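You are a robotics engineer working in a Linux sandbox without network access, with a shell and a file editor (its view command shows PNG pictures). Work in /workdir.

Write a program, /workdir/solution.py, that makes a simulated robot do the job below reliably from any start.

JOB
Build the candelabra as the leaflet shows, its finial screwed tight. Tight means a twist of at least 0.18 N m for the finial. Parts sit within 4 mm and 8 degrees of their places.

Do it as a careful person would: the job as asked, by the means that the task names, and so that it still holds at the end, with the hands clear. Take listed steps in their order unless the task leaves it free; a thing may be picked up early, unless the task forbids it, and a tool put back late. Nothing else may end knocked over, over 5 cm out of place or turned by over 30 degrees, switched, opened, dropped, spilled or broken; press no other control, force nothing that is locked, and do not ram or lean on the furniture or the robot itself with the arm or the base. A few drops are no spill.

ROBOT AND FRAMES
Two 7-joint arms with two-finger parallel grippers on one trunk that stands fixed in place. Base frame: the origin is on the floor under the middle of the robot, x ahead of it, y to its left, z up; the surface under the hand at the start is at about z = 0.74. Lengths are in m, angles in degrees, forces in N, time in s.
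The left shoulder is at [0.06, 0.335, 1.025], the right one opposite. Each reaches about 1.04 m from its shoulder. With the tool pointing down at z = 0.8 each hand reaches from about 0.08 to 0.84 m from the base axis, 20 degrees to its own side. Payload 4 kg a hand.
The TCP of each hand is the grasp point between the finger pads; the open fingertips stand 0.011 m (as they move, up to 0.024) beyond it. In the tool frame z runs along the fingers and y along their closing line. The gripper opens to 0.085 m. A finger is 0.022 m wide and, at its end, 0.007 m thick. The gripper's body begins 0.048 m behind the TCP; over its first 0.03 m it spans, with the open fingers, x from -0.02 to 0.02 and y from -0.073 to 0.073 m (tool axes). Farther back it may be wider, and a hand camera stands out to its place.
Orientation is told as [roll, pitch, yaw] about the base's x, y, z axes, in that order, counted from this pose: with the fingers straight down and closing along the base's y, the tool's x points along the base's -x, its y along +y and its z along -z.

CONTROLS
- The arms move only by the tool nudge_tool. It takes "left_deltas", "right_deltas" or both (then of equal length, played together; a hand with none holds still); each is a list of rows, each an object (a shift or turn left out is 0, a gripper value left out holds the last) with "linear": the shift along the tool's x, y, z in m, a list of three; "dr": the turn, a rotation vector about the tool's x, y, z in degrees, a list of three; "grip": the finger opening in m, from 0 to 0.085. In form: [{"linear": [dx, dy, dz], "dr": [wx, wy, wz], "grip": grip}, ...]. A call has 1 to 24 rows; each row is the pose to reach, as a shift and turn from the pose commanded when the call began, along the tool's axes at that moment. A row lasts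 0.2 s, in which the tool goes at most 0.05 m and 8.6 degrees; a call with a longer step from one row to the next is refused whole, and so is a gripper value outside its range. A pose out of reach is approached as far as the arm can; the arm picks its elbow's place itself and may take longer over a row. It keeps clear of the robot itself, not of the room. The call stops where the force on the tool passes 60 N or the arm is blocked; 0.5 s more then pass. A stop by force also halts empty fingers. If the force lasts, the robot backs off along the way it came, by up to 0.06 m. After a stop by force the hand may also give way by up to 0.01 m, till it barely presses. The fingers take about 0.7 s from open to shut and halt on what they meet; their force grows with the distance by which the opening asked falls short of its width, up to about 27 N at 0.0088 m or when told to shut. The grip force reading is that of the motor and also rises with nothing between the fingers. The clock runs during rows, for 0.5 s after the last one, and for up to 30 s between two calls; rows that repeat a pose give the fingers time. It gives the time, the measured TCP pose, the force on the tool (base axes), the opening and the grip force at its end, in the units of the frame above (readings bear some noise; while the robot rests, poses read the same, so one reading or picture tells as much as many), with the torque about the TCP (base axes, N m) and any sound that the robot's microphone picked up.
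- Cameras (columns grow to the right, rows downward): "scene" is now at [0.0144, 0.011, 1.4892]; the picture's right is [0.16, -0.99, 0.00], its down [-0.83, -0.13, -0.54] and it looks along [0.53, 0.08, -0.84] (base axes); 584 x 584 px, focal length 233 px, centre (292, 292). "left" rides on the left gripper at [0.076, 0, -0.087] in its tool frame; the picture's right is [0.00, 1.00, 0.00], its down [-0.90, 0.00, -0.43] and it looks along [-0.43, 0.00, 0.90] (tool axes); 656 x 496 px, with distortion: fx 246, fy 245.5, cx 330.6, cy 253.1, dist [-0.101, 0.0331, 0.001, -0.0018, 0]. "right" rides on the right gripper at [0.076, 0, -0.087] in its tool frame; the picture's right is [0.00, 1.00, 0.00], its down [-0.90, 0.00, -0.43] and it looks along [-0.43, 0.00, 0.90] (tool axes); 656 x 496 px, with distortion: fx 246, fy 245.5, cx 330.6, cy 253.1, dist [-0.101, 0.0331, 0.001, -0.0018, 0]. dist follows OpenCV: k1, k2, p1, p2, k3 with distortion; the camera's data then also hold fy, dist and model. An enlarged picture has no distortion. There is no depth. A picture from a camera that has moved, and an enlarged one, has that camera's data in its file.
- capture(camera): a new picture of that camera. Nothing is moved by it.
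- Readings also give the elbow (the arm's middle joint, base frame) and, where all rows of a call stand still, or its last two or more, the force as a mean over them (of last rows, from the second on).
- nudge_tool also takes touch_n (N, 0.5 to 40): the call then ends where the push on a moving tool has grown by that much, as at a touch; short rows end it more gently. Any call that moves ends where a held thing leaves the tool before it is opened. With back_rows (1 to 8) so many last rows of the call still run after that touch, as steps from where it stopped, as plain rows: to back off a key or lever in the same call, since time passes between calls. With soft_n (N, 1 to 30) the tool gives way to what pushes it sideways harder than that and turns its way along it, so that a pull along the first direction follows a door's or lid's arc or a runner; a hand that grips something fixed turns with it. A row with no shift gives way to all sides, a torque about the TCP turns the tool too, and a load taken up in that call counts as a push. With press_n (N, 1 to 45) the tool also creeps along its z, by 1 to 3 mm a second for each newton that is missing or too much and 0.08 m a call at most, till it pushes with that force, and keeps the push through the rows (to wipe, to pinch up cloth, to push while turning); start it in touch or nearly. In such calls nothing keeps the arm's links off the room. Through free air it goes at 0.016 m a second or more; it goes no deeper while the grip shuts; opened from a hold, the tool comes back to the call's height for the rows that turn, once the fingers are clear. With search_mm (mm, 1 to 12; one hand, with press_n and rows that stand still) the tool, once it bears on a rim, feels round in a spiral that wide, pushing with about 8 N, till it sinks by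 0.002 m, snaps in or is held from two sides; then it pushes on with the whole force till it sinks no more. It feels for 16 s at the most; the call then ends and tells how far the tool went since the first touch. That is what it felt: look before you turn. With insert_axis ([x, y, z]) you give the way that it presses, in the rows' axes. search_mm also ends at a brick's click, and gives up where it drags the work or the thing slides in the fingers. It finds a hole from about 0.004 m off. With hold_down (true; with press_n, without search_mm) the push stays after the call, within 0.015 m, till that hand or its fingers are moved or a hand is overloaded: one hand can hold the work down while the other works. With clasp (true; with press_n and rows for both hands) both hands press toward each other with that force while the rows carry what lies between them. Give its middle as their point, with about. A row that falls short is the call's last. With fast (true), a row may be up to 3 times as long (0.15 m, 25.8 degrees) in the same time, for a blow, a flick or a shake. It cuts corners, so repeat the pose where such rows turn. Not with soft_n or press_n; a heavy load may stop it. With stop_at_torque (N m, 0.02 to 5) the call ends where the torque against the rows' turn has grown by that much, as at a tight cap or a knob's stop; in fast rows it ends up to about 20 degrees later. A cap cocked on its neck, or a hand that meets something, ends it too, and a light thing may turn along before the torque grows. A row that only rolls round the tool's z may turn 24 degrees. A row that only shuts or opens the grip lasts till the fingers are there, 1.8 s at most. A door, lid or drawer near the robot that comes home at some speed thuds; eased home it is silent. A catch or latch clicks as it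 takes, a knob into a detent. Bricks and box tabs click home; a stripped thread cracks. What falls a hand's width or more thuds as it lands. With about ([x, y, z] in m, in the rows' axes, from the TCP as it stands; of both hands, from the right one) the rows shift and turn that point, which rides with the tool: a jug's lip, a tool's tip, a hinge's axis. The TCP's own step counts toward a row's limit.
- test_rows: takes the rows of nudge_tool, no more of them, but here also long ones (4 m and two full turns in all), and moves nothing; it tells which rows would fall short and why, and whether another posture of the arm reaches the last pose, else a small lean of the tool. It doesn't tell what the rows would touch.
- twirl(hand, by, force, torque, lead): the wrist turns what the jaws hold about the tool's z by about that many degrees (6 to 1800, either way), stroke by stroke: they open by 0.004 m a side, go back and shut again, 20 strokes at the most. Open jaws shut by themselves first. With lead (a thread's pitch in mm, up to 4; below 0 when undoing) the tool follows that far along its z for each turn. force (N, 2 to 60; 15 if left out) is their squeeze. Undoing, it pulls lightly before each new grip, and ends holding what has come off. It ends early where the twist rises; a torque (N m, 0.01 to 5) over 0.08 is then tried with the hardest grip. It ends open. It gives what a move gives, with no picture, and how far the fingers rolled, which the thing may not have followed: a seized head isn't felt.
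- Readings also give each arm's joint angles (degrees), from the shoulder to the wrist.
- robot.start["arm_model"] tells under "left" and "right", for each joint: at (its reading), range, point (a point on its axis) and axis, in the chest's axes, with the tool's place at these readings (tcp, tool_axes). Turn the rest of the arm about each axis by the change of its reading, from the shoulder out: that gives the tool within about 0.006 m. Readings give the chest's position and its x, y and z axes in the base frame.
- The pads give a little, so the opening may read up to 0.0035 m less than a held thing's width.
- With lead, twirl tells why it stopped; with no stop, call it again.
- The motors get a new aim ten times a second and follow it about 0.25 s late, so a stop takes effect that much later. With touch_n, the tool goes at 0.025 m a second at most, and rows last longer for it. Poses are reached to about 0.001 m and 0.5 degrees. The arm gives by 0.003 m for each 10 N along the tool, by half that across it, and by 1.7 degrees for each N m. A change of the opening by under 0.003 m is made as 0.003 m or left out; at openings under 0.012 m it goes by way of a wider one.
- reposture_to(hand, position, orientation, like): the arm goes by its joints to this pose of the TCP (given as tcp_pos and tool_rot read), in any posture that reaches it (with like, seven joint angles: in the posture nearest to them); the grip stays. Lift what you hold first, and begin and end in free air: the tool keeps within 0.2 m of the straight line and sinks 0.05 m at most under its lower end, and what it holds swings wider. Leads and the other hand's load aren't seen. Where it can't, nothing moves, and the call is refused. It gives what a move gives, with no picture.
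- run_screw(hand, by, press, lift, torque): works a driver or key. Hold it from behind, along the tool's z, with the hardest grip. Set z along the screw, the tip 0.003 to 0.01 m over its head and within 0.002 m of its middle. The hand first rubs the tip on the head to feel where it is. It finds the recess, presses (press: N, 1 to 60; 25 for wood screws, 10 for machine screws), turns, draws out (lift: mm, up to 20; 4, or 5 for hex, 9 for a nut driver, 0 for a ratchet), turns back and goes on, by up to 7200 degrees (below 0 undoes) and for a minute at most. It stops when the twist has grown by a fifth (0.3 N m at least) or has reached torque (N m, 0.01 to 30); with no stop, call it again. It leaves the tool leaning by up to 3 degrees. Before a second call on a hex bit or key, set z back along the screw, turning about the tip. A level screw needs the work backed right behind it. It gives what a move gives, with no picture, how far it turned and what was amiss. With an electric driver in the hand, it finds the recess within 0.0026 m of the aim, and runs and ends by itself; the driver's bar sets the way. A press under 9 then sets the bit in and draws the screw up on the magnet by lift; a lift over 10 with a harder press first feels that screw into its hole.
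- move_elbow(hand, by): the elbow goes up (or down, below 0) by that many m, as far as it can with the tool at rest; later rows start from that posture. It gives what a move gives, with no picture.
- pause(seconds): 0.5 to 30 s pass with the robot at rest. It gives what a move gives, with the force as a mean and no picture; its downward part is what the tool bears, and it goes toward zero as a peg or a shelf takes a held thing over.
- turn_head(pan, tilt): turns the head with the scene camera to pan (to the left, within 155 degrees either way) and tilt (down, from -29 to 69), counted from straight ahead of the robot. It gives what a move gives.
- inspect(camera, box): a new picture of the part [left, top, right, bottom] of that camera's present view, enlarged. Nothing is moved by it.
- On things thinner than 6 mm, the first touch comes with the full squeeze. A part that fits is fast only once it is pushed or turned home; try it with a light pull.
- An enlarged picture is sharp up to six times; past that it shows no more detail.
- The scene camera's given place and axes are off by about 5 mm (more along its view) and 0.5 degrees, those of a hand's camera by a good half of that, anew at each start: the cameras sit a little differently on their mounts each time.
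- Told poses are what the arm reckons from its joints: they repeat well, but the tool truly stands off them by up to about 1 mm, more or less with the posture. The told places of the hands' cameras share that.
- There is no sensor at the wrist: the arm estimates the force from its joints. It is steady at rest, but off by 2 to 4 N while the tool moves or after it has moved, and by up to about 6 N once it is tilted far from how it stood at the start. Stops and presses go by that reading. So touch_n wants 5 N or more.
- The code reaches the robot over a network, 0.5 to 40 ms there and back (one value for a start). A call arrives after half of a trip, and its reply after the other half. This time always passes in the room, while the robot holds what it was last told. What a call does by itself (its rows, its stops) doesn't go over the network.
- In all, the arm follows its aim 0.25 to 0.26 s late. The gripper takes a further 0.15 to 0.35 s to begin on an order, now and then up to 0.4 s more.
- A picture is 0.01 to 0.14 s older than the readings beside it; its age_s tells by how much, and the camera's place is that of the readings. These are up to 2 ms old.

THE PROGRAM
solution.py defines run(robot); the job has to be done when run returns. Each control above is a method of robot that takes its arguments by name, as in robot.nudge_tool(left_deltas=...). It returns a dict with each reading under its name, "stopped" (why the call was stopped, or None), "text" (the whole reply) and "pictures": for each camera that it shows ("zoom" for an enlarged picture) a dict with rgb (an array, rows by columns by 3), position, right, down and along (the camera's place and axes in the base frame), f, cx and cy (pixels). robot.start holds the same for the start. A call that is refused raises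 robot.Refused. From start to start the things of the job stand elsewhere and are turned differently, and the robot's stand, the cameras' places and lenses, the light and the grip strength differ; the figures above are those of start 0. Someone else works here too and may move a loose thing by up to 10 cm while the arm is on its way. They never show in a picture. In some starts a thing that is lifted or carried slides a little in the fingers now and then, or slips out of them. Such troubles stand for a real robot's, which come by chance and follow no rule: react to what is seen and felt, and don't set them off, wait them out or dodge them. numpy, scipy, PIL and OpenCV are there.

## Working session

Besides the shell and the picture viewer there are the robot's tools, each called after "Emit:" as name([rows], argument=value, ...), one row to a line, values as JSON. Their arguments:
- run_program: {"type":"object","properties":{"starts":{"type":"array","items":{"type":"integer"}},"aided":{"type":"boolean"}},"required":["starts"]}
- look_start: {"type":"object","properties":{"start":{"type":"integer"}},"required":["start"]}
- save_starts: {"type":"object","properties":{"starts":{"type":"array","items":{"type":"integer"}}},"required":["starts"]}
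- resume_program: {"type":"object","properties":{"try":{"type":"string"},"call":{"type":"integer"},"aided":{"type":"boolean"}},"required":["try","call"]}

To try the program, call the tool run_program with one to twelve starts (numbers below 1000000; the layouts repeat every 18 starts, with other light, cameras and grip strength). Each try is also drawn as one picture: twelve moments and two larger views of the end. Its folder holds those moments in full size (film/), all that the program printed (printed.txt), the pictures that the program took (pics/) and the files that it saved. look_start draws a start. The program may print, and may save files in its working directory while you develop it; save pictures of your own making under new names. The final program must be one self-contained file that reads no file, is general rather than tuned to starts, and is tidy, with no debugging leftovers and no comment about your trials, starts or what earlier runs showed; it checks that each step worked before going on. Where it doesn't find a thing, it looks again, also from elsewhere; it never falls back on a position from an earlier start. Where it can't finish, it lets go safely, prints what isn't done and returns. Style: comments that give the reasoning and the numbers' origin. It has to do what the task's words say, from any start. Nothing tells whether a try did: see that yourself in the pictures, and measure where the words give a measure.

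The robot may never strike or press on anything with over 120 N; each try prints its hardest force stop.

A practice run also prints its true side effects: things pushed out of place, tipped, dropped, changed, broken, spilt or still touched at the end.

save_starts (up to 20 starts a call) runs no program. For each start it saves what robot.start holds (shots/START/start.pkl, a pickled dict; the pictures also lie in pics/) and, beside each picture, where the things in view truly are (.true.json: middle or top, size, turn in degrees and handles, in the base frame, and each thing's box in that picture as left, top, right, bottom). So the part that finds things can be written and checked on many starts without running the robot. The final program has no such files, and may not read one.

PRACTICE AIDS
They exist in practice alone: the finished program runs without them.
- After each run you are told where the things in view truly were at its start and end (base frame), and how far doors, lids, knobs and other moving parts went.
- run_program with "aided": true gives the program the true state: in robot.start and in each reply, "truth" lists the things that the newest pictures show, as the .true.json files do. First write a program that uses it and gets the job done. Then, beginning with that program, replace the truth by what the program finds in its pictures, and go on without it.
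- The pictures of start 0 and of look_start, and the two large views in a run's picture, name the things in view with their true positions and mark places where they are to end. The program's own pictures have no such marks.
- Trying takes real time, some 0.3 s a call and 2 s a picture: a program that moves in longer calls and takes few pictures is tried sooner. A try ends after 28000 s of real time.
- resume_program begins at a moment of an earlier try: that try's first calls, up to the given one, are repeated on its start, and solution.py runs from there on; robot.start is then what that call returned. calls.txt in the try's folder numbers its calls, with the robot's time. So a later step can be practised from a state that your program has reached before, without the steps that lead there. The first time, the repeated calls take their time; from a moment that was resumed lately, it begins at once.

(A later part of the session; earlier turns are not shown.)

View /tmp/m0.png

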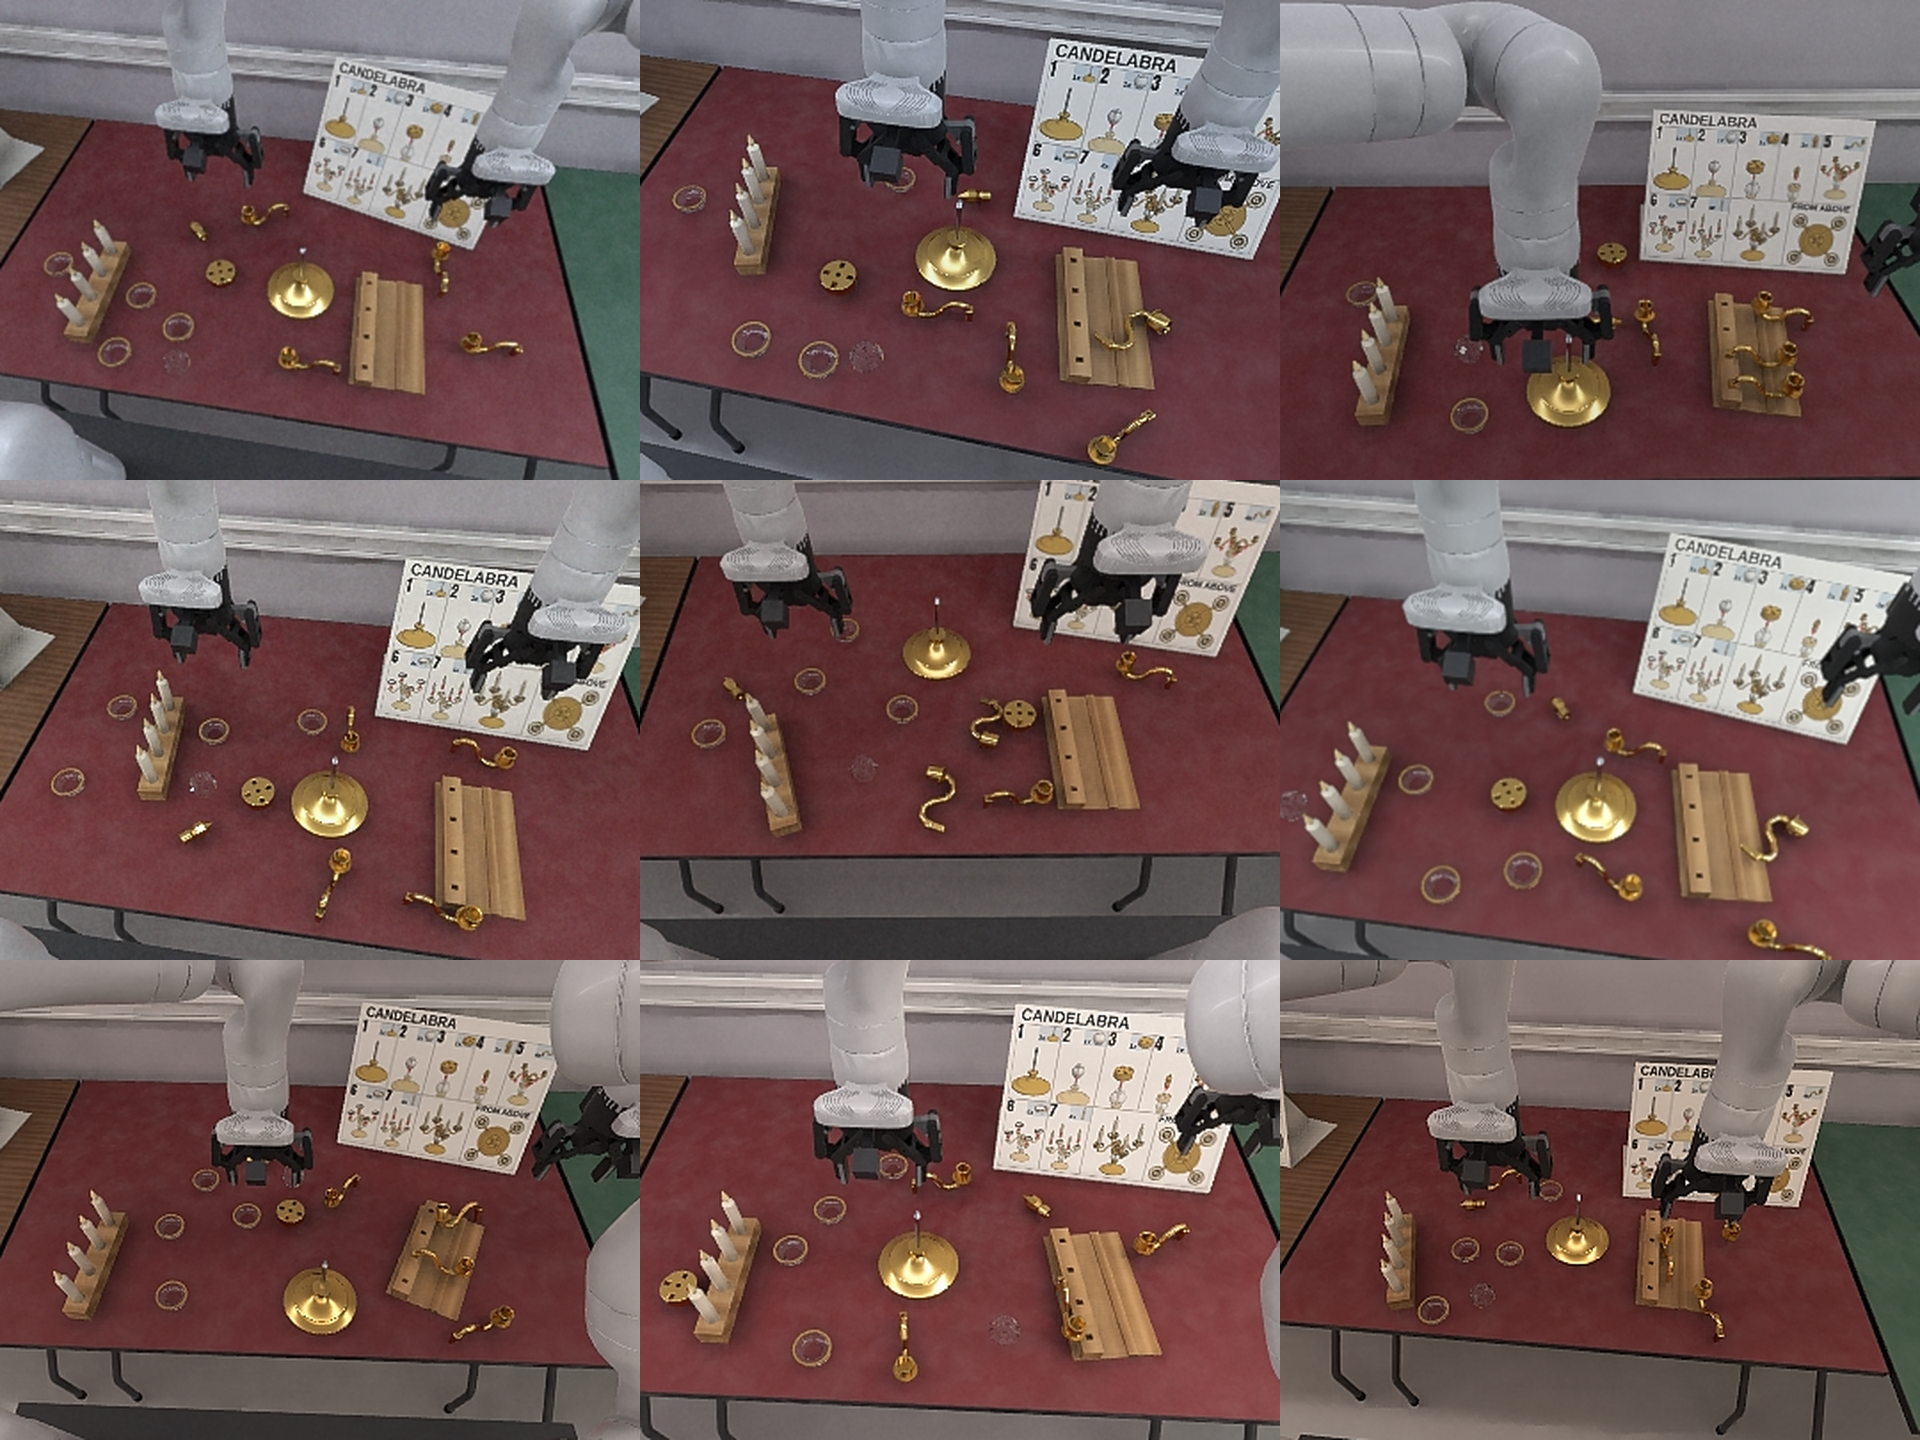

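View /tmp/m1.png

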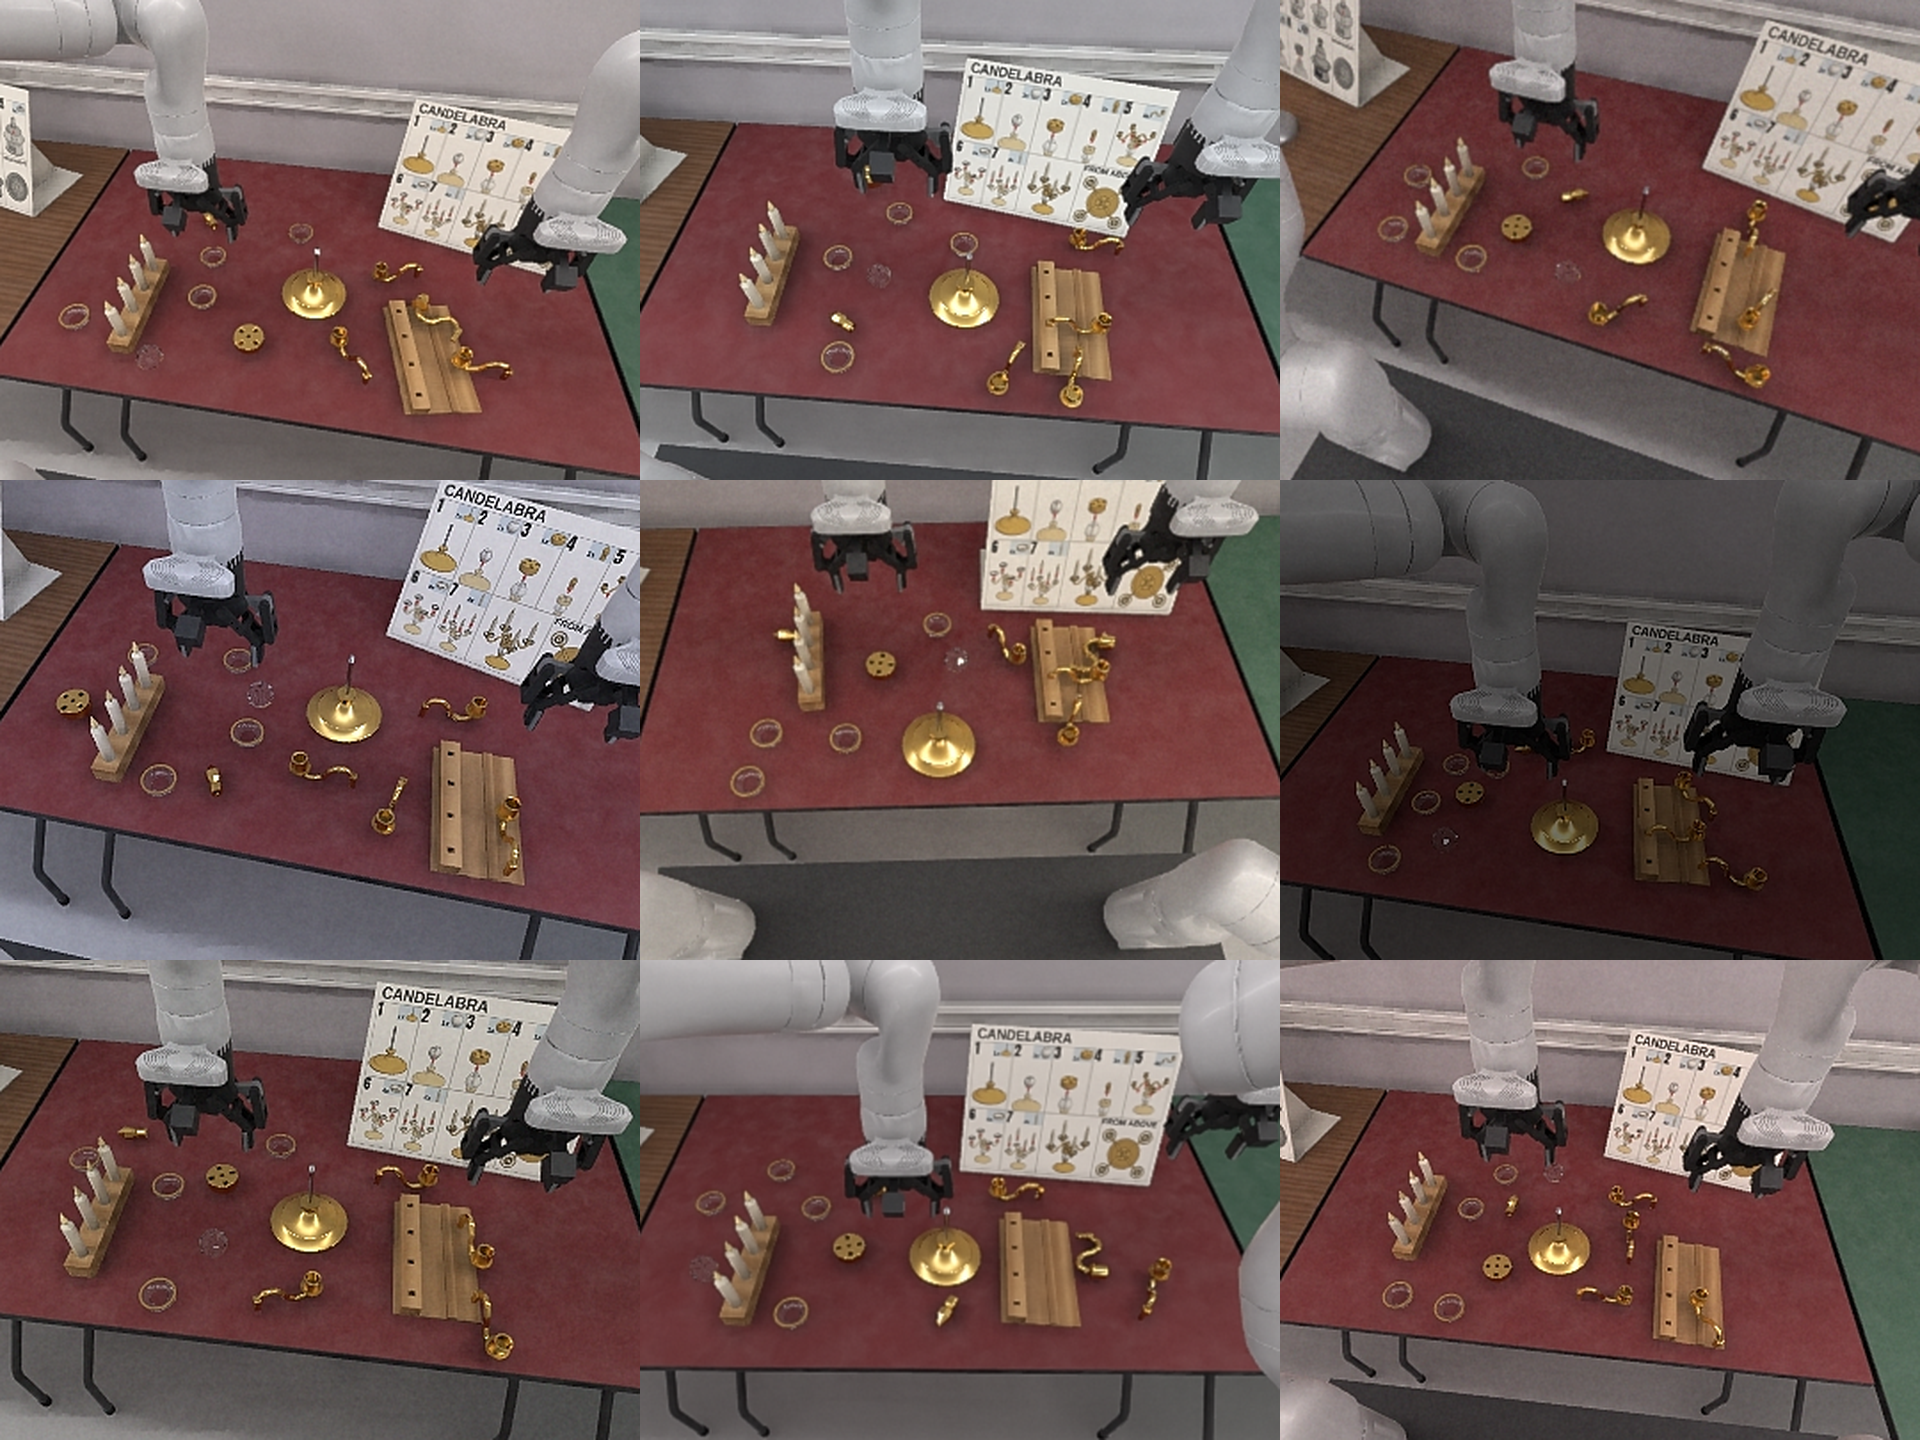

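```bash
cd /workdir; python3 -c "
import json,pickle
for s in range(18):
    d=pickle.load(open(f'shots/{s}/start.pkl','rb'))
    print('== start',s,'L',d['left_tcp_pos'],d['left_tool_rot'],'R',d['right_tcp_pos'],d['right_tool_rot'],'head',d['head pan, tilt'], d['chest position'])
    seen={}
    for c in ['scene','left','right']:
        for t in json.load(open(f'shots/{s}/pics/000_{c}.true.json'))['things']:
            seen[(t['name'],tuple(t['centre']))]=t
    for k in sorted(seen):
        t=seen[k]
        if t['name']=='taper candle' and False: continue
        ex={a:b for a,b in t.items() if a not in('name','centre','size','yaw','tilt','foot_top_z','box')}
        print('  ',t['name'][:12].ljust(12),t['centre'],t['yaw'],t['tilt'],t['foot_top_z'],ex or '')
" | grep -v "taper\|drip"
```

```text
== start 0 L [0.5071, 0.1955, 1.0149] [0.0, 0.0, 0.1] R [0.5039, -0.2028, 0.9916] [0.0, 0.0, 0.1] head [8.9, 57.6] [0.0, -0.0001, 1.0248]
   arm hub      [0.487, 0.223, 0.753] 113.0 0 [0.74, 0.766] 
   candelabra f [0.481, 0.051, 0.814] -47.0 0 [0.74, 0.888] 
   candle arm   [0.309, 0.011, 0.768] 88.0 3 [0.735, 0.8] 
   candle arm   [0.396, -0.322, 0.768] 93.0 3 [0.735, 0.8] 
   candle arm   [0.562, -0.238, 0.768] 2.0 3 [0.735, 0.8] 
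   candle arm   [0.66, 0.158, 0.768] 118.0 3 [0.735, 0.8] 
   crystal ball [0.274, 0.256, 0.765] 175.0 0 [0.74, 0.79] 
   finial       [0.6, 0.308, 0.753] -134.0 90 [0.74, 0.766] 
== start 1 L [0.4434, 0.121, 1.0472] [0.0, 0.0, 0.0] R [0.5112, -0.1855, 0.9915] [0.0, -0.1, 0.0] head [11.4, 56.6] [0.0001, 0.0001, 1.0247]
   arm hub      [0.481, 0.26, 0.753] 87.0 0 [0.74, 0.766] 
   candelabra f [0.572, 0.077, 0.814] 13.0 0 [0.74, 0.888] 
   candle arm   [0.301, -0.204, 0.768] 135.0 3 [0.735, 0.8] 
   candle arm   [0.389, -0.04, 0.768] -172.0 3 [0.735, 0.8] 
   candle arm   [0.449, 0.085, 0.768] 98.0 3 [0.735, 0.8] 
   candle arm   [0.481, -0.225, 0.756] -43.0 76 [0.731, 0.781] 
   crystal ball [0.345, 0.174, 0.765] -180.0 0 [0.74, 0.79] 
   finial       [0.715, 0.067, 0.753] -78.0 90 [0.74, 0.766] 
== start 2 L [0.3753, 0.0216, 1.0356] [0.0, 0.0, 0.0] R [0.4707, -0.428, 1.0381] [0.0, 0.0, 0.1] head [-0.9, 45.6] [0.0001, -0.0001, 1.0247]
   arm hub      [0.841, -0.104, 0.753] -170.0 0 [0.74, 0.766] 
   candelabra f [0.518, -0.009, 0.814] 17.0 0 [0.74, 0.888] 
   candle arm   [0.499, -0.326, 0.778] -99.0 1 [0.747, 0.808] 
   candle arm   [0.561, -0.336, 0.778] -99.0 1 [0.747, 0.808] 
   candle arm   [0.624, -0.155, 0.768] 7.0 3 [0.735, 0.8] 
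   candle arm   [0.662, -0.404, 0.774] 73.0 4 [0.74, 0.807] 
   crystal ball [0.592, 0.165, 0.765] 147.0 0 [0.74, 0.79] 
   finial       [0.66, -0.08, 0.753] 91.0 90 [0.74, 0.766] 
== start 3 L [0.5082, 0.1934, 1.0261] [0.0, 0.0, 0.1] R [0.4957, -0.2233, 1.0348] [0.0, 0.0, -0.1] head [8.3, 55.8] [-0.0, -0.0, 1.0248]
   arm hub      [0.447, 0.131, 0.753] -59.0 0 [0.74, 0.766] 
   candelabra f [0.452, 0.0, 0.814] -90.0 0 [0.74, 0.888] 
   candle arm   [0.273, -0.189, 0.768] -104.0 3 [0.735, 0.8] 
   candle arm   [0.289, -0.017, 0.768] -16.0 3 [0.735, 0.8] 
   candle arm   [0.588, -0.278, 0.768] -110.0 3 [0.735, 0.8] 
   candle arm   [0.612, -0.025, 0.768] -177.0 3 [0.735, 0.8] 
   crystal ball [0.447, 0.234, 0.765] 168.0 0 [0.74, 0.79] 
   finial       [0.359, 0.225, 0.753] 131.0 90 [0.74, 0.766] 
== start 4 L [0.5122, 0.1823, 0.9965] [0.0, -0.1, 0.0] R [0.4226, -0.1821, 1.0735] [0.1, -0.2, 0.1] head [-0.5, 61.3] [-0.0, 0.0001, 1.0247]
   arm hub      [0.527, -0.163, 0.753] 88.0 0 [0.74, 0.766] 
   candelabra f [0.697, -0.01, 0.814] 1.0 0 [0.74, 0.888] 
   candle arm   [0.354, -0.142, 0.768] -85.0 3 [0.735, 0.8] 
   candle arm   [0.362, -0.007, 0.753] -20.0 90 [0.728, 0.778] 
   candle arm   [0.515, -0.103, 0.753] 158.0 90 [0.728, 0.778] 
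   candle arm   [0.623, -0.418, 0.768] 69.0 3 [0.735, 0.8] 
   crystal ball [0.412, 0.12, 0.765] -84.0 0 [0.74, 0.79] 
   finial       [0.604, 0.394, 0.753] -138.0 90 [0.74, 0.766] 
== start 5 L [0.4334, 0.1544, 1.0517] [0.0, 0.0, 0.0] R [0.455, -0.2973, 1.062] [0.0, -0.1, -0.1] head [7.2, 55.4] [-0.0001, 0.0001, 1.0247]
   arm hub      [0.45, 0.163, 0.753] -146.0 0 [0.74, 0.766] 
   candelabra f [0.455, 0.011, 0.814] -92.0 0 [0.74, 0.888] 
   candle arm   [0.249, -0.286, 0.768] 75.0 3 [0.735, 0.8] 
   candle arm   [0.321, -0.02, 0.768] -117.0 3 [0.735, 0.8] 
   candle arm   [0.429, -0.291, 0.755] -39.0 90 [0.733, 0.777] 
   candle arm   [0.573, -0.05, 0.768] 84.0 3 [0.735, 0.8] 
   crystal ball [0.375, 0.521, 0.765] -91.0 0 [0.74, 0.79] 
   finial       [0.669, 0.105, 0.753] -143.0 90 [0.74, 0.766] 
== start 6 L [0.4564, 0.0562, 0.9913] [0.0, 0.0, 0.1] R [0.4817, -0.4176, 0.9951] [0.0, 0.0, 0.1] head [2.4, 57.9] [0.0, -0.0001, 1.0248]
   arm hub      [0.568, 0.017, 0.753] -110.0 0 [0.74, 0.766] 
   candelabra f [0.37, -0.046, 0.814] 124.0 0 [0.74, 0.888] 
   candle arm   [0.318, -0.333, 0.768] -67.0 3 [0.735, 0.8] 
   candle arm   [0.444, -0.279, 0.778] -114.0 1 [0.747, 0.808] 
   candle arm   [0.567, -0.336, 0.77] 110.0 23 [0.734, 0.806] 
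   candle arm   [0.624, -0.094, 0.768] 139.0 3 [0.735, 0.8] 
   crystal ball [0.665, 0.016, 0.765] 109.0 0 [0.74, 0.79] 
   finial       [0.727, 0.094, 0.753] 99.0 90 [0.74, 0.766] 
== start 7 L [0.4527, 0.0821, 1.0299] [0.0, 0.0, 0.1] R [0.5672, -0.3798, 0.9881] [0.0, -0.1, 0.1] head [2.8, 54.3] [0.0, 0.0, 1.0248]
   arm hub      [0.434, 0.437, 0.753] 77.0 0 [0.74, 0.766] 
   candelabra f [0.509, 0.043, 0.814] 36.0 0 [0.74, 0.888] 
   candle arm   [0.344, 0.055, 0.768] -174.0 3 [0.735, 0.8] 
   candle arm   [0.418, -0.2, 0.773] -173.0 3 [0.74, 0.806] 
   candle arm   [0.567, -0.383, 0.768] 117.0 3 [0.735, 0.8] 
   candle arm   [0.689, 0.009, 0.768] -79.0 3 [0.735, 0.8] 
   crystal ball [0.377, -0.099, 0.765] 96.0 0 [0.74, 0.79] 
   finial       [0.649, -0.17, 0.753] -135.0 90 [0.74, 0.766] 
== start 8 L [0.44, 0.1341, 1.0735] [0.0, -0.1, 0.0] R [0.4357, -0.1465, 1.0533] [0.0, 0.0, 0.0] head [5.4, 52.6] [0.0001, 0.0, 1.0248]
   arm hub      [0.904, 0.236, 0.753] 88.0 0 [0.74, 0.766] 
   candelabra f [0.617, 0.034, 0.814] -93.0 0 [0.74, 0.888] 
   candle arm   [0.447, -0.235, 0.772] 17.0 2 [0.74, 0.803] 
   candle arm   [0.576, -0.161, 0.773] 3.0 3 [0.74, 0.805] 
   candle arm   [0.683, -0.305, 0.768] 175.0 3 [0.735, 0.8] 
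   candle arm   [0.77, 0.239, 0.768] 114.0 3 [0.735, 0.8] 
   crystal ball [0.443, 0.211, 0.765] -129.0 0 [0.74, 0.79] 
   finial       [0.694, 0.292, 0.753] -81.0 90 [0.74, 0.766] 
== start 9 L [0.4948, 0.2255, 1.0118] [0.0, -0.1, 0.0] R [0.4785, -0.2576, 1.002] [0.0, 0.0, -0.1] head [9.0, 51.3] [-0.0, -0.0001, 1.0247]
   arm hub      [0.46, 0.162, 0.753] -125.0 0 [0.74, 0.766] 
   candelabra f [0.606, 0.048, 0.814] 89.0 0 [0.74, 0.888] 
   candle arm   [0.449, -0.042, 0.768] 40.0 3 [0.735, 0.8] 
   candle arm   [0.465, -0.287, 0.772] 86.0 2 [0.74, 0.803] 
   candle arm   [0.573, -0.212, 0.758] 65.0 89 [0.733, 0.783] 
   candle arm   [0.677, -0.13, 0.768] 110.0 3 [0.735, 0.8] 
   crystal ball [0.384, 0.34, 0.765] 168.0 0 [0.74, 0.79] 
   finial       [0.793, 0.338, 0.753] -142.0 90 [0.74, 0.766] 
== start 10 L [0.4529, 0.0799, 1.0763] [-0.1, -0.1, 0.1] R [0.4572, -0.2938, 1.0391] [0.1, -0.1, 0.0] head [4.2, 56.2] [0.0001, 0.0002, 1.0246]
   arm hub      [0.816, 0.204, 0.753] 146.0 0 [0.74, 0.766] 
   candelabra f [0.491, -0.033, 0.814] -98.0 0 [0.74, 0.888] 
   candle arm   [0.328, -0.231, 0.769] 166.0 7 [0.732, 0.806] 
   candle arm   [0.336, -0.114, 0.768] 152.0 3 [0.735, 0.8] 
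   candle arm   [0.427, -0.245, 0.778] -92.0 1 [0.747, 0.808] 
   candle arm   [0.637, -0.31, 0.768] 85.0 3 [0.735, 0.8] 
   crystal ball [0.515, 0.142, 0.765] 42.0 0 [0.74, 0.79] 
   finial       [0.413, 0.204, 0.753] -119.0 90 [0.74, 0.766] 
== start 11 L [0.4948, 0.224, 1.0117] [0.0, 0.0, 0.0] R [0.4765, -0.262, 1.0183] [0.2, 0.0, -0.1] head [18.7, 60.5] [0.0001, -0.0002, 1.0247]
   arm hub      [0.504, 0.31, 0.753] 102.0 0 [0.74, 0.766] 
   candelabra f [0.579, 0.073, 0.814] 126.0 0 [0.74, 0.888] 
   candle arm   [0.352, -0.156, 0.768] -107.0 3 [0.735, 0.8] 
   candle arm   [0.389, 0.06, 0.768] 132.0 3 [0.735, 0.8] 
   candle arm   [0.468, -0.181, 0.777] 155.0 2 [0.745, 0.809] 
   candle arm   [0.655, -0.15, 0.769] -1.0 7 [0.732, 0.806] 
   crystal ball [0.432, 0.173, 0.765] -169.0 0 [0.74, 0.79] 
   finial       [0.635, 0.225, 0.753] 124.0 90 [0.74, 0.766] 
== start 12 L [0.506, 0.1978, 1.0209] [0.0, 0.0, 0.0] R [0.4859, -0.2424, 1.0054] [0.1, 0.0, 0.1] head [11.8, 55.0] [0.0001, 0.0001, 1.0249]
   arm hub      [0.586, 0.531, 0.753] -113.0 0 [0.74, 0.766] 
   candelabra f [0.679, 0.036, 0.814] -90.0 0 [0.74, 0.888] 
   candle arm   [0.463, -0.248, 0.773] 4.0 3 [0.74, 0.805] 
   candle arm   [0.482, -0.068, 0.768] 165.0 3 [0.735, 0.8] 
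   candle arm   [0.523, 0.051, 0.768] 89.0 3 [0.735, 0.8] 
   candle arm   [0.71, -0.158, 0.768] -87.0 3 [0.735, 0.8] 
   crystal ball [0.674, 0.196, 0.765] 10.0 0 [0.74, 0.79] 
   finial       [0.481, 0.231, 0.753] -153.0 90 [0.74, 0.766] 
== start 13 L [0.5373, 0.0792, 0.9933] [0.0, 0.1, 0.0] R [0.5171, -0.3355, 0.9963] [0.0, 0.0, 0.0] head [-1.2, 65.7] [0.0, -0.0, 1.0248]
   arm hub      [0.563, 0.087, 0.753] -100.0 0 [0.74, 0.766] 
   candelabra f [0.385, -0.026, 0.814] 59.0 0 [0.74, 0.888] 
   candle arm   [0.418, -0.282, 0.769] 158.0 7 [0.732, 0.806] 
   candle arm   [0.515, -0.306, 0.778] -93.0 1 [0.747, 0.808] 
   candle arm   [0.582, -0.356, 0.757] -31.0 78 [0.733, 0.782] 
   candle arm   [0.602, -0.172, 0.768] -150.0 3 [0.735, 0.8] 
   crystal ball [0.567, -0.068, 0.765] -50.0 0 [0.74, 0.79] 
   finial       [0.652, 0.295, 0.753] 171.0 90 [0.738, 0.768] 
== start 14 L [0.437, 0.1429, 1.0525] [0.0, 0.0, 0.0] R [0.4373, -0.1421, 1.0912] [0.1, 0.0, 0.1] head [8.2, 47.0] [-0.0001, 0.0001, 1.0248]
   arm hub      [0.609, 0.314, 0.753] -85.0 0 [0.74, 0.766] 
   candelabra f [0.567, 0.099, 0.814] -136.0 0 [0.74, 0.888] 
   candle arm   [0.493, -0.226, 0.769] -107.0 7 [0.732, 0.806] 
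   candle arm   [0.56, -0.121, 0.778] -86.0 1 [0.747, 0.808] 
   candle arm   [0.668, -0.168, 0.772] 45.0 2 [0.74, 0.803] 
   candle arm   [0.78, 0.115, 0.768] -56.0 3 [0.735, 0.8] 
   crystal ball [0.482, 0.325, 0.765] 23.0 0 [0.74, 0.79] 
   finial       [0.771, 0.223, 0.753] -77.0 90 [0.74, 0.766] 
== start 15 L [0.5167, 0.1674, 1.0165] [0.0, 0.0, 0.0] R [0.4984, -0.2166, 1.014] [0.0, 0.0, 0.0] head [7.0, 54.7] [0.0, 0.0, 1.0248]
   arm hub      [0.686, 0.214, 0.753] -151.0 0 [0.74, 0.766] 
   candelabra f [0.612, 0.04, 0.814] -67.0 0 [0.74, 0.888] 
   candle arm   [0.428, -0.257, 0.769] -166.0 7 [0.732, 0.806] 
   candle arm   [0.444, 0.058, 0.768] -67.0 3 [0.735, 0.8] 
   candle arm   [0.584, -0.245, 0.773] -167.0 3 [0.74, 0.805] 
   candle arm   [0.724, -0.132, 0.768] -93.0 3 [0.735, 0.8] 
   crystal ball [0.527, 0.197, 0.765] -100.0 0 [0.74, 0.79] 
   finial       [0.791, 0.427, 0.753] -83.0 90 [0.74, 0.766] 
== start 16 L [0.4571, 0.0483, 0.9853] [0.0, 0.0, 0.0] R [0.565, -0.4157, 0.9999] [0.1, 0.0, -0.1] head [1.0, 54.2] [0.0, -0.0, 1.0248]
   arm hub      [0.552, 0.167, 0.753] 14.0 0 [0.74, 0.766] 
   candelabra f [0.544, -0.022, 0.814] -99.0 0 [0.74, 0.888] 
   candle arm   [0.456, -0.398, 0.768] -29.0 3 [0.735, 0.8] 
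   candle arm   [0.54, -0.305, 0.753] 165.0 83 [0.726, 0.78] 
   candle arm   [0.697, -0.174, 0.768] 91.0 3 [0.735, 0.8] 
   candle arm   [0.731, 0.106, 0.768] 149.0 3 [0.735, 0.8] 
   crystal ball [0.495, 0.434, 0.765] -88.0 0 [0.74, 0.79] 
   finial       [0.414, -0.022, 0.753] -28.0 90 [0.74, 0.766] 
== start 17 L [0.4424, 0.1249, 1.0768] [0.0, 0.0, 0.0] R [0.4216, -0.1842, 1.0713] [0.1, -0.2, 0.1] head [5.6, 57.2] [-0.0001, -0.0, 1.025]
   arm hub      [0.424, 0.196, 0.753] -84.0 0 [0.74, 0.766] 
   candelabra f [0.498, 0.071, 0.814] -93.0 0 [0.74, 0.888] 
   candle arm   [0.35, -0.239, 0.777] 25.0 2 [0.745, 0.809] 
   candle arm   [0.379, -0.036, 0.768] -91.0 3 [0.735, 0.8] 
   candle arm   [0.531, -0.087, 0.768] 0.0 3 [0.735, 0.8] 
   candle arm   [0.643, -0.091, 0.768] 91.0 3 [0.735, 0.8] 
   crystal ball [0.71, 0.11, 0.765] 24.0 0 [0.74, 0.79] 
   finial       [0.606, 0.197, 0.753] 174.0 90 [0.74, 0.766] 
```

```bash
cd /workdir; cat > solution.py <<'EOF'
import numpy as np, cv2, pickle
from scipy.spatial.transform import Rotation as Rot
R0=np.diag([-1.,1,-1])
def save(n,p):
    cv2.imwrite(n+'.png',p['rgb'][:,:,::-1]); print(n,{k:(v if k!='rgb' else v.shape) for k,v in p.items()})
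def run(robot):
    s=robot.start
    print([k for k in s])
    print(s.get('truth'))
    print(dir(robot))
    r=robot.nudge_tool(right_deltas=[{'linear':[0.01*i,-0.03*i,0]} for i in range(1,8)])
    print(r['text']); print([k for k in r]); print(r['pictures'].keys())
    r=robot.capture(camera='scene'); print(r['text']);print([k for k in r])
    for i,b in enumerate([[300,150,420,270],[310,165,365,220],[355,170,415,230],[305,205,360,260],[350,215,410,275]]):
        r=robot.inspect(camera='scene',box=b); save(f'z{i}',r['pictures']['zoom'])
    print(r['text'])
EOF
```

```text
(no output)
```

Emit:
run_program(starts=[0], aided=true)

```text
start 0: the program ran to its end; ended at 2 s after 7 calls; force stops 0; side effects: none; picture: runs/002_start0/film.png
truly, at the start (base frame, m): candelabra foot middle [0.481, 0.051, 0.814], turned -47.0 degrees; crystal ball middle [0.274, 0.256, 0.765], turned 175.0 degrees; arm hub middle [0.487, 0.223, 0.753], turned 113.0 degrees; candle arm middle [0.396, -0.322, 0.768], turned 93.0 degrees; drip dish middle [0.281, 0.381, 0.749], turned -126.0 degrees; taper candle middle [0.324, 0.462, 0.81], turned -89.0 degrees; candle arm middle [0.309, 0.011, 0.768], turned 88.0 degrees; drip dish middle [0.351, 0.277, 0.749], turned -100.0 degrees; taper candle middle [0.382, 0.463, 0.81], turned -89.0 degrees; candle arm middle [0.562, -0.238, 0.768], turned 2.0 degrees; drip dish middle [0.459, 0.578, 0.749], turned 148.0 degrees; taper candle middle [0.44, 0.464, 0.81], turned -89.0 degrees; candle arm middle [0.66, 0.158, 0.768], turned 118.0 degrees; drip dish middle [0.41, 0.374, 0.749], turned -12.0 degrees; taper candle middle [0.498, 0.465, 0.81], turned -89.0 degrees; finial middle [0.6, 0.308, 0.753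], turned -134.0 degrees
truly, at the end (base frame, m): candelabra foot middle [0.481, 0.051, 0.814], turned -47.0 degrees; crystal ball middle [0.274, 0.256, 0.765], turned 175.0 degrees; arm hub middle [0.487, 0.223, 0.753], turned 113.0 degrees; candle arm middle [0.396, -0.322, 0.768], turned 93.0 degrees; drip dish middle [0.281, 0.381, 0.749], turned -126.0 degrees; taper candle middle [0.324, 0.462, 0.81], turned -89.0 degrees; candle arm middle [0.309, 0.011, 0.768], turned 88.0 degrees; drip dish middle [0.351, 0.277, 0.749], turned -100.0 degrees; taper candle middle [0.382, 0.463, 0.81], turned -89.0 degrees; candle arm middle [0.562, -0.238, 0.768], turned 2.0 degrees; drip dish middle [0.459, 0.578, 0.749], turned 148.0 degrees; taper candle middle [0.44, 0.464, 0.81], turned -89.0 degrees; candle arm middle [0.66, 0.158, 0.768], turned 118.0 degrees; drip dish middle [0.41, 0.374, 0.749], turned -12.0 degrees; taper candle middle [0.498, 0.465, 0.81], turned -89.0 degrees; finial middle [0.6, 0.308, 0.753], turned -134.0 degrees
e: 0.1
left_joint angles: [-4.0, 26.5, -32.1, 82.3, 14.2, 75.2, 150.9]
left_elbow: [0.2441, 0.349, 1.403]
right_tcp_pos: [0.4333, -0.4138, 0.9918]
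right_tool_rot: [0.1, -0.1, 0.1]
right_wrist_force: [-0.8, 1.6, -0.8]
right_ft_torque: [-0.22, -0.01, -0.2]
right_gripper_width: 0.0852
right_finger_force: 0.1
right_joint angles: [-56.4, 23.8, -60.4, 100.3, 22.0, 68.8, 170.1]
right_elbow: [0.144, -0.4721, 1.412]
right joints allow a turn about the tool's z of: [360.0, -50.0]
chest position: [0.0, -0.0001, 1.0248]
chest axes: [[1.0, 0.0, 0.0], [0.0, 1.0, 0.0], [0.0, 0.0, 1.0]]
head pan, tilt: [8.9, 57.6]
['stopped', 'text', 'time', 'left_tcp_pos', 'left_tool_rot', 'left_wrist_force', 'left_ft_torque', 'left_gripper_width', 'left_finger_force', 'left_joint angles', 'left_elbow', 'right_tcp_pos', 'right_tool_rot', 'right_wrist_force', 'right_ft_torque', 'right_gripper_width', 'right_finger_force', 'right_joint angles', 'right_elbow', "right joints allow a turn about the tool's z of", 'chest position', 'chest axes', 'head pan, tilt', 'truth', 'pictures']
dict_keys([])
taken
['stopped', 'text', 'taken', 'truth', 'pictures']
z0 {'position': array([0.0143, 0.0109, 1.4892]), 'right': array([ 1.550e-01, -9.879e-01, -1.000e-04]), 'down': array([-0.8342, -0.1308, -0.5357]), 'along': array([ 0.5293,  0.0831, -0.8444]), 'f': 1133.2, 'cx': -38.9, 'cy': 691.1, 'age_s': 0.05, 'rgb': (584, 584, 3)}
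z1 {'position': array([0.0144, 0.0109, 1.4892]), 'right': array([ 1.549e-01, -9.879e-01, -1.000e-04]), 'down': array([-0.8342, -0.1308, -0.5357]), 'along': array([ 0.5292,  0.083 , -0.8444]), 'f': 2472.5, 'cx': -191.1, 'cy': 1348.5, 'age_s': 0.033, 'rgb': (584, 584, 3)}
z2 {'position': array([0.0144, 0.011 , 1.4892]), 'right': array([ 0.1549, -0.9879,  0.    ]), 'down': array([-0.8342, -0.1308, -0.5357]), 'along': array([ 0.5292,  0.083 , -0.8444]), 'f': 2266.5, 'cx': -613.2, 'cy': 1187.5, 'age_s': 0.03, 'rgb': (584, 584, 3)}
z3 {'position': array([0.0144, 0.011 , 1.4892]), 'right': array([ 0.1549, -0.9879,  0.    ]), 'down': array([-0.8342, -0.1308, -0.5357]), 'along': array([ 0.5292,  0.083 , -0.8444]), 'f': 2472.5, 'cx': -138.0, 'cy': 923.8, 'age_s': 0.026, 'rgb': (584, 584, 3)}
z4 {'position': array([0.0143, 0.011 , 1.4892]), 'right': array([ 0.155 , -0.9879,  0.    ]), 'down': array([-0.8342, -0.1309, -0.5357]), 'along': array([ 0.5292,  0.083 , -0.8444]), 'f': 2266.5, 'cx': -564.5, 'cy': 749.5, 'age_s': 0.033, 'rgb': (584, 584, 3)}
9.73 times; it has an f, cx and cy of its own
```

```bash
cd /workdir; ls -R runs/002_start0; cat runs/002_start0/calls.txt; head -c 5000 runs/002_start0/printed.txt | cut -c1-600 | head -12; python3 -c "
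from PIL import Image
import glob
W=Image.new('RGB',(584*3,584*2))
for i in range(5):
    f=glob.glob(f'runs/002_start0/**/z{i}.png',recursive=True)[0]
    W.paste(Image.open(f),((i%3)*584,(i//3)*584))
W.save('/tmp/a.png')"
```

```text
runs/002_start0:
calls.txt
film
film.png
pics
printed.txt
solution.py
z0.png
z1.png
z2.png
z3.png
z4.png

runs/002_start0/film:
00_0s.png
01_0s.png
02_0s.png
03_2s.png
04_2s.png
05_2s.png
06_2s.png
07_2s.png
08_2s.png
09_2s.png
10_2s.png
11_2s.png

runs/002_start0/pics:
000_left.json
000_left.png
000_right.json
000_right.png
000_scene.json
000_scene.png
002_scene.json
002_scene.png
003_zoom.json
003_zoom.png
004_zoom.json
004_zoom.png
005_zoom.json
005_zoom.png
006_zoom.json
006_zoom.png
007_zoom.json
007_zoom.png
1 1.9 s nudge_tool
2 2.0 s capture
3 2.0 s inspect
4 2.0 s inspect
5 2.1 s inspect
6 2.1 s inspect
7 2.1 s inspect
['stopped', 'text', 'time', 'left_tcp_pos', 'left_tool_rot', 'left_wrist_force', 'left_ft_torque', 'left_gripper_width', 'left_finger_force', 'left_joint angles', 'left_elbow', 'right_tcp_pos', 'right_tool_rot', 'right_wrist_force', 'right_ft_torque', 'right_gripper_width', 'right_finger_force', 'right_joint angles', 'right_elbow', 'chest position', 'chest axes', 'head pan, tilt', 'truth', 'pictures', 'arm_model']
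[{'name': 'candelabra foot', 'centre': [0.481, 0.051, 0.814], 'size': [0.14, 0.14, 0.148], 'yaw': -47.0, 'tilt': 0, 'foot_top_z': [0.74, 0.888]}, {'name': 'crystal ball', 'centre': [0.274, 0.256, 0.765], 'size': [0.05, 0.05, 0.05], 'yaw': 175.0, 'tilt': 0, 'foot_top_z': [0.74, 0.79]}, {'name': 'arm hub', 'centre': [0.487, 0.223, 0.753], 'size': [0.06, 0.06, 0.026], 'yaw': 113.0, 'tilt': 0, 'foot_top_z': [0.74, 0.766]}, {'name': 'candle arm', 'centre': [0.396, -0.322, 0.768], 'size': [0.115, 0.036, 0.06], 'yaw': 93.0, 'tilt': 3, 'foot_top_z': [0.735, 0.8]}, {'name': 'drip dish', 'centre': [0.28
['Refused', '__class__', '__delattr__', '__dict__', '__dir__', '__doc__', '__eq__', '__firstlineno__', '__format__', '__ge__', '__getattr__', '__getattribute__', '__getstate__', '__gt__', '__hash__', '__init__', '__init_subclass__', '__le__', '__lt__', '__module__', '__ne__', '__new__', '__reduce__', '__reduce_ex__', '__repr__', '__setattr__', '__sizeof__', '__static_attributes__', '__str__', '__subclasshook__', '__weakref__', '_answer', '_n', 'start']
time: 1.9
left_tcp_pos: [0.5072, 0.1957, 1.0148]
left_tool_rot: [0.0, 0.0, 0.1]
left_wrist_force: [0.2, -0.6, 0.2]
left_ft_torque: [0.04, 0.04, 0.02]
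left_gripper_width: 0.0852
left_finger_force: 0.1
left_joint angles: [-4.0, 26.5, -32.1, 82.3, 14.2, 75.2, 150.9]
left_elbow: [0.2441, 0.349, 1.403]
```

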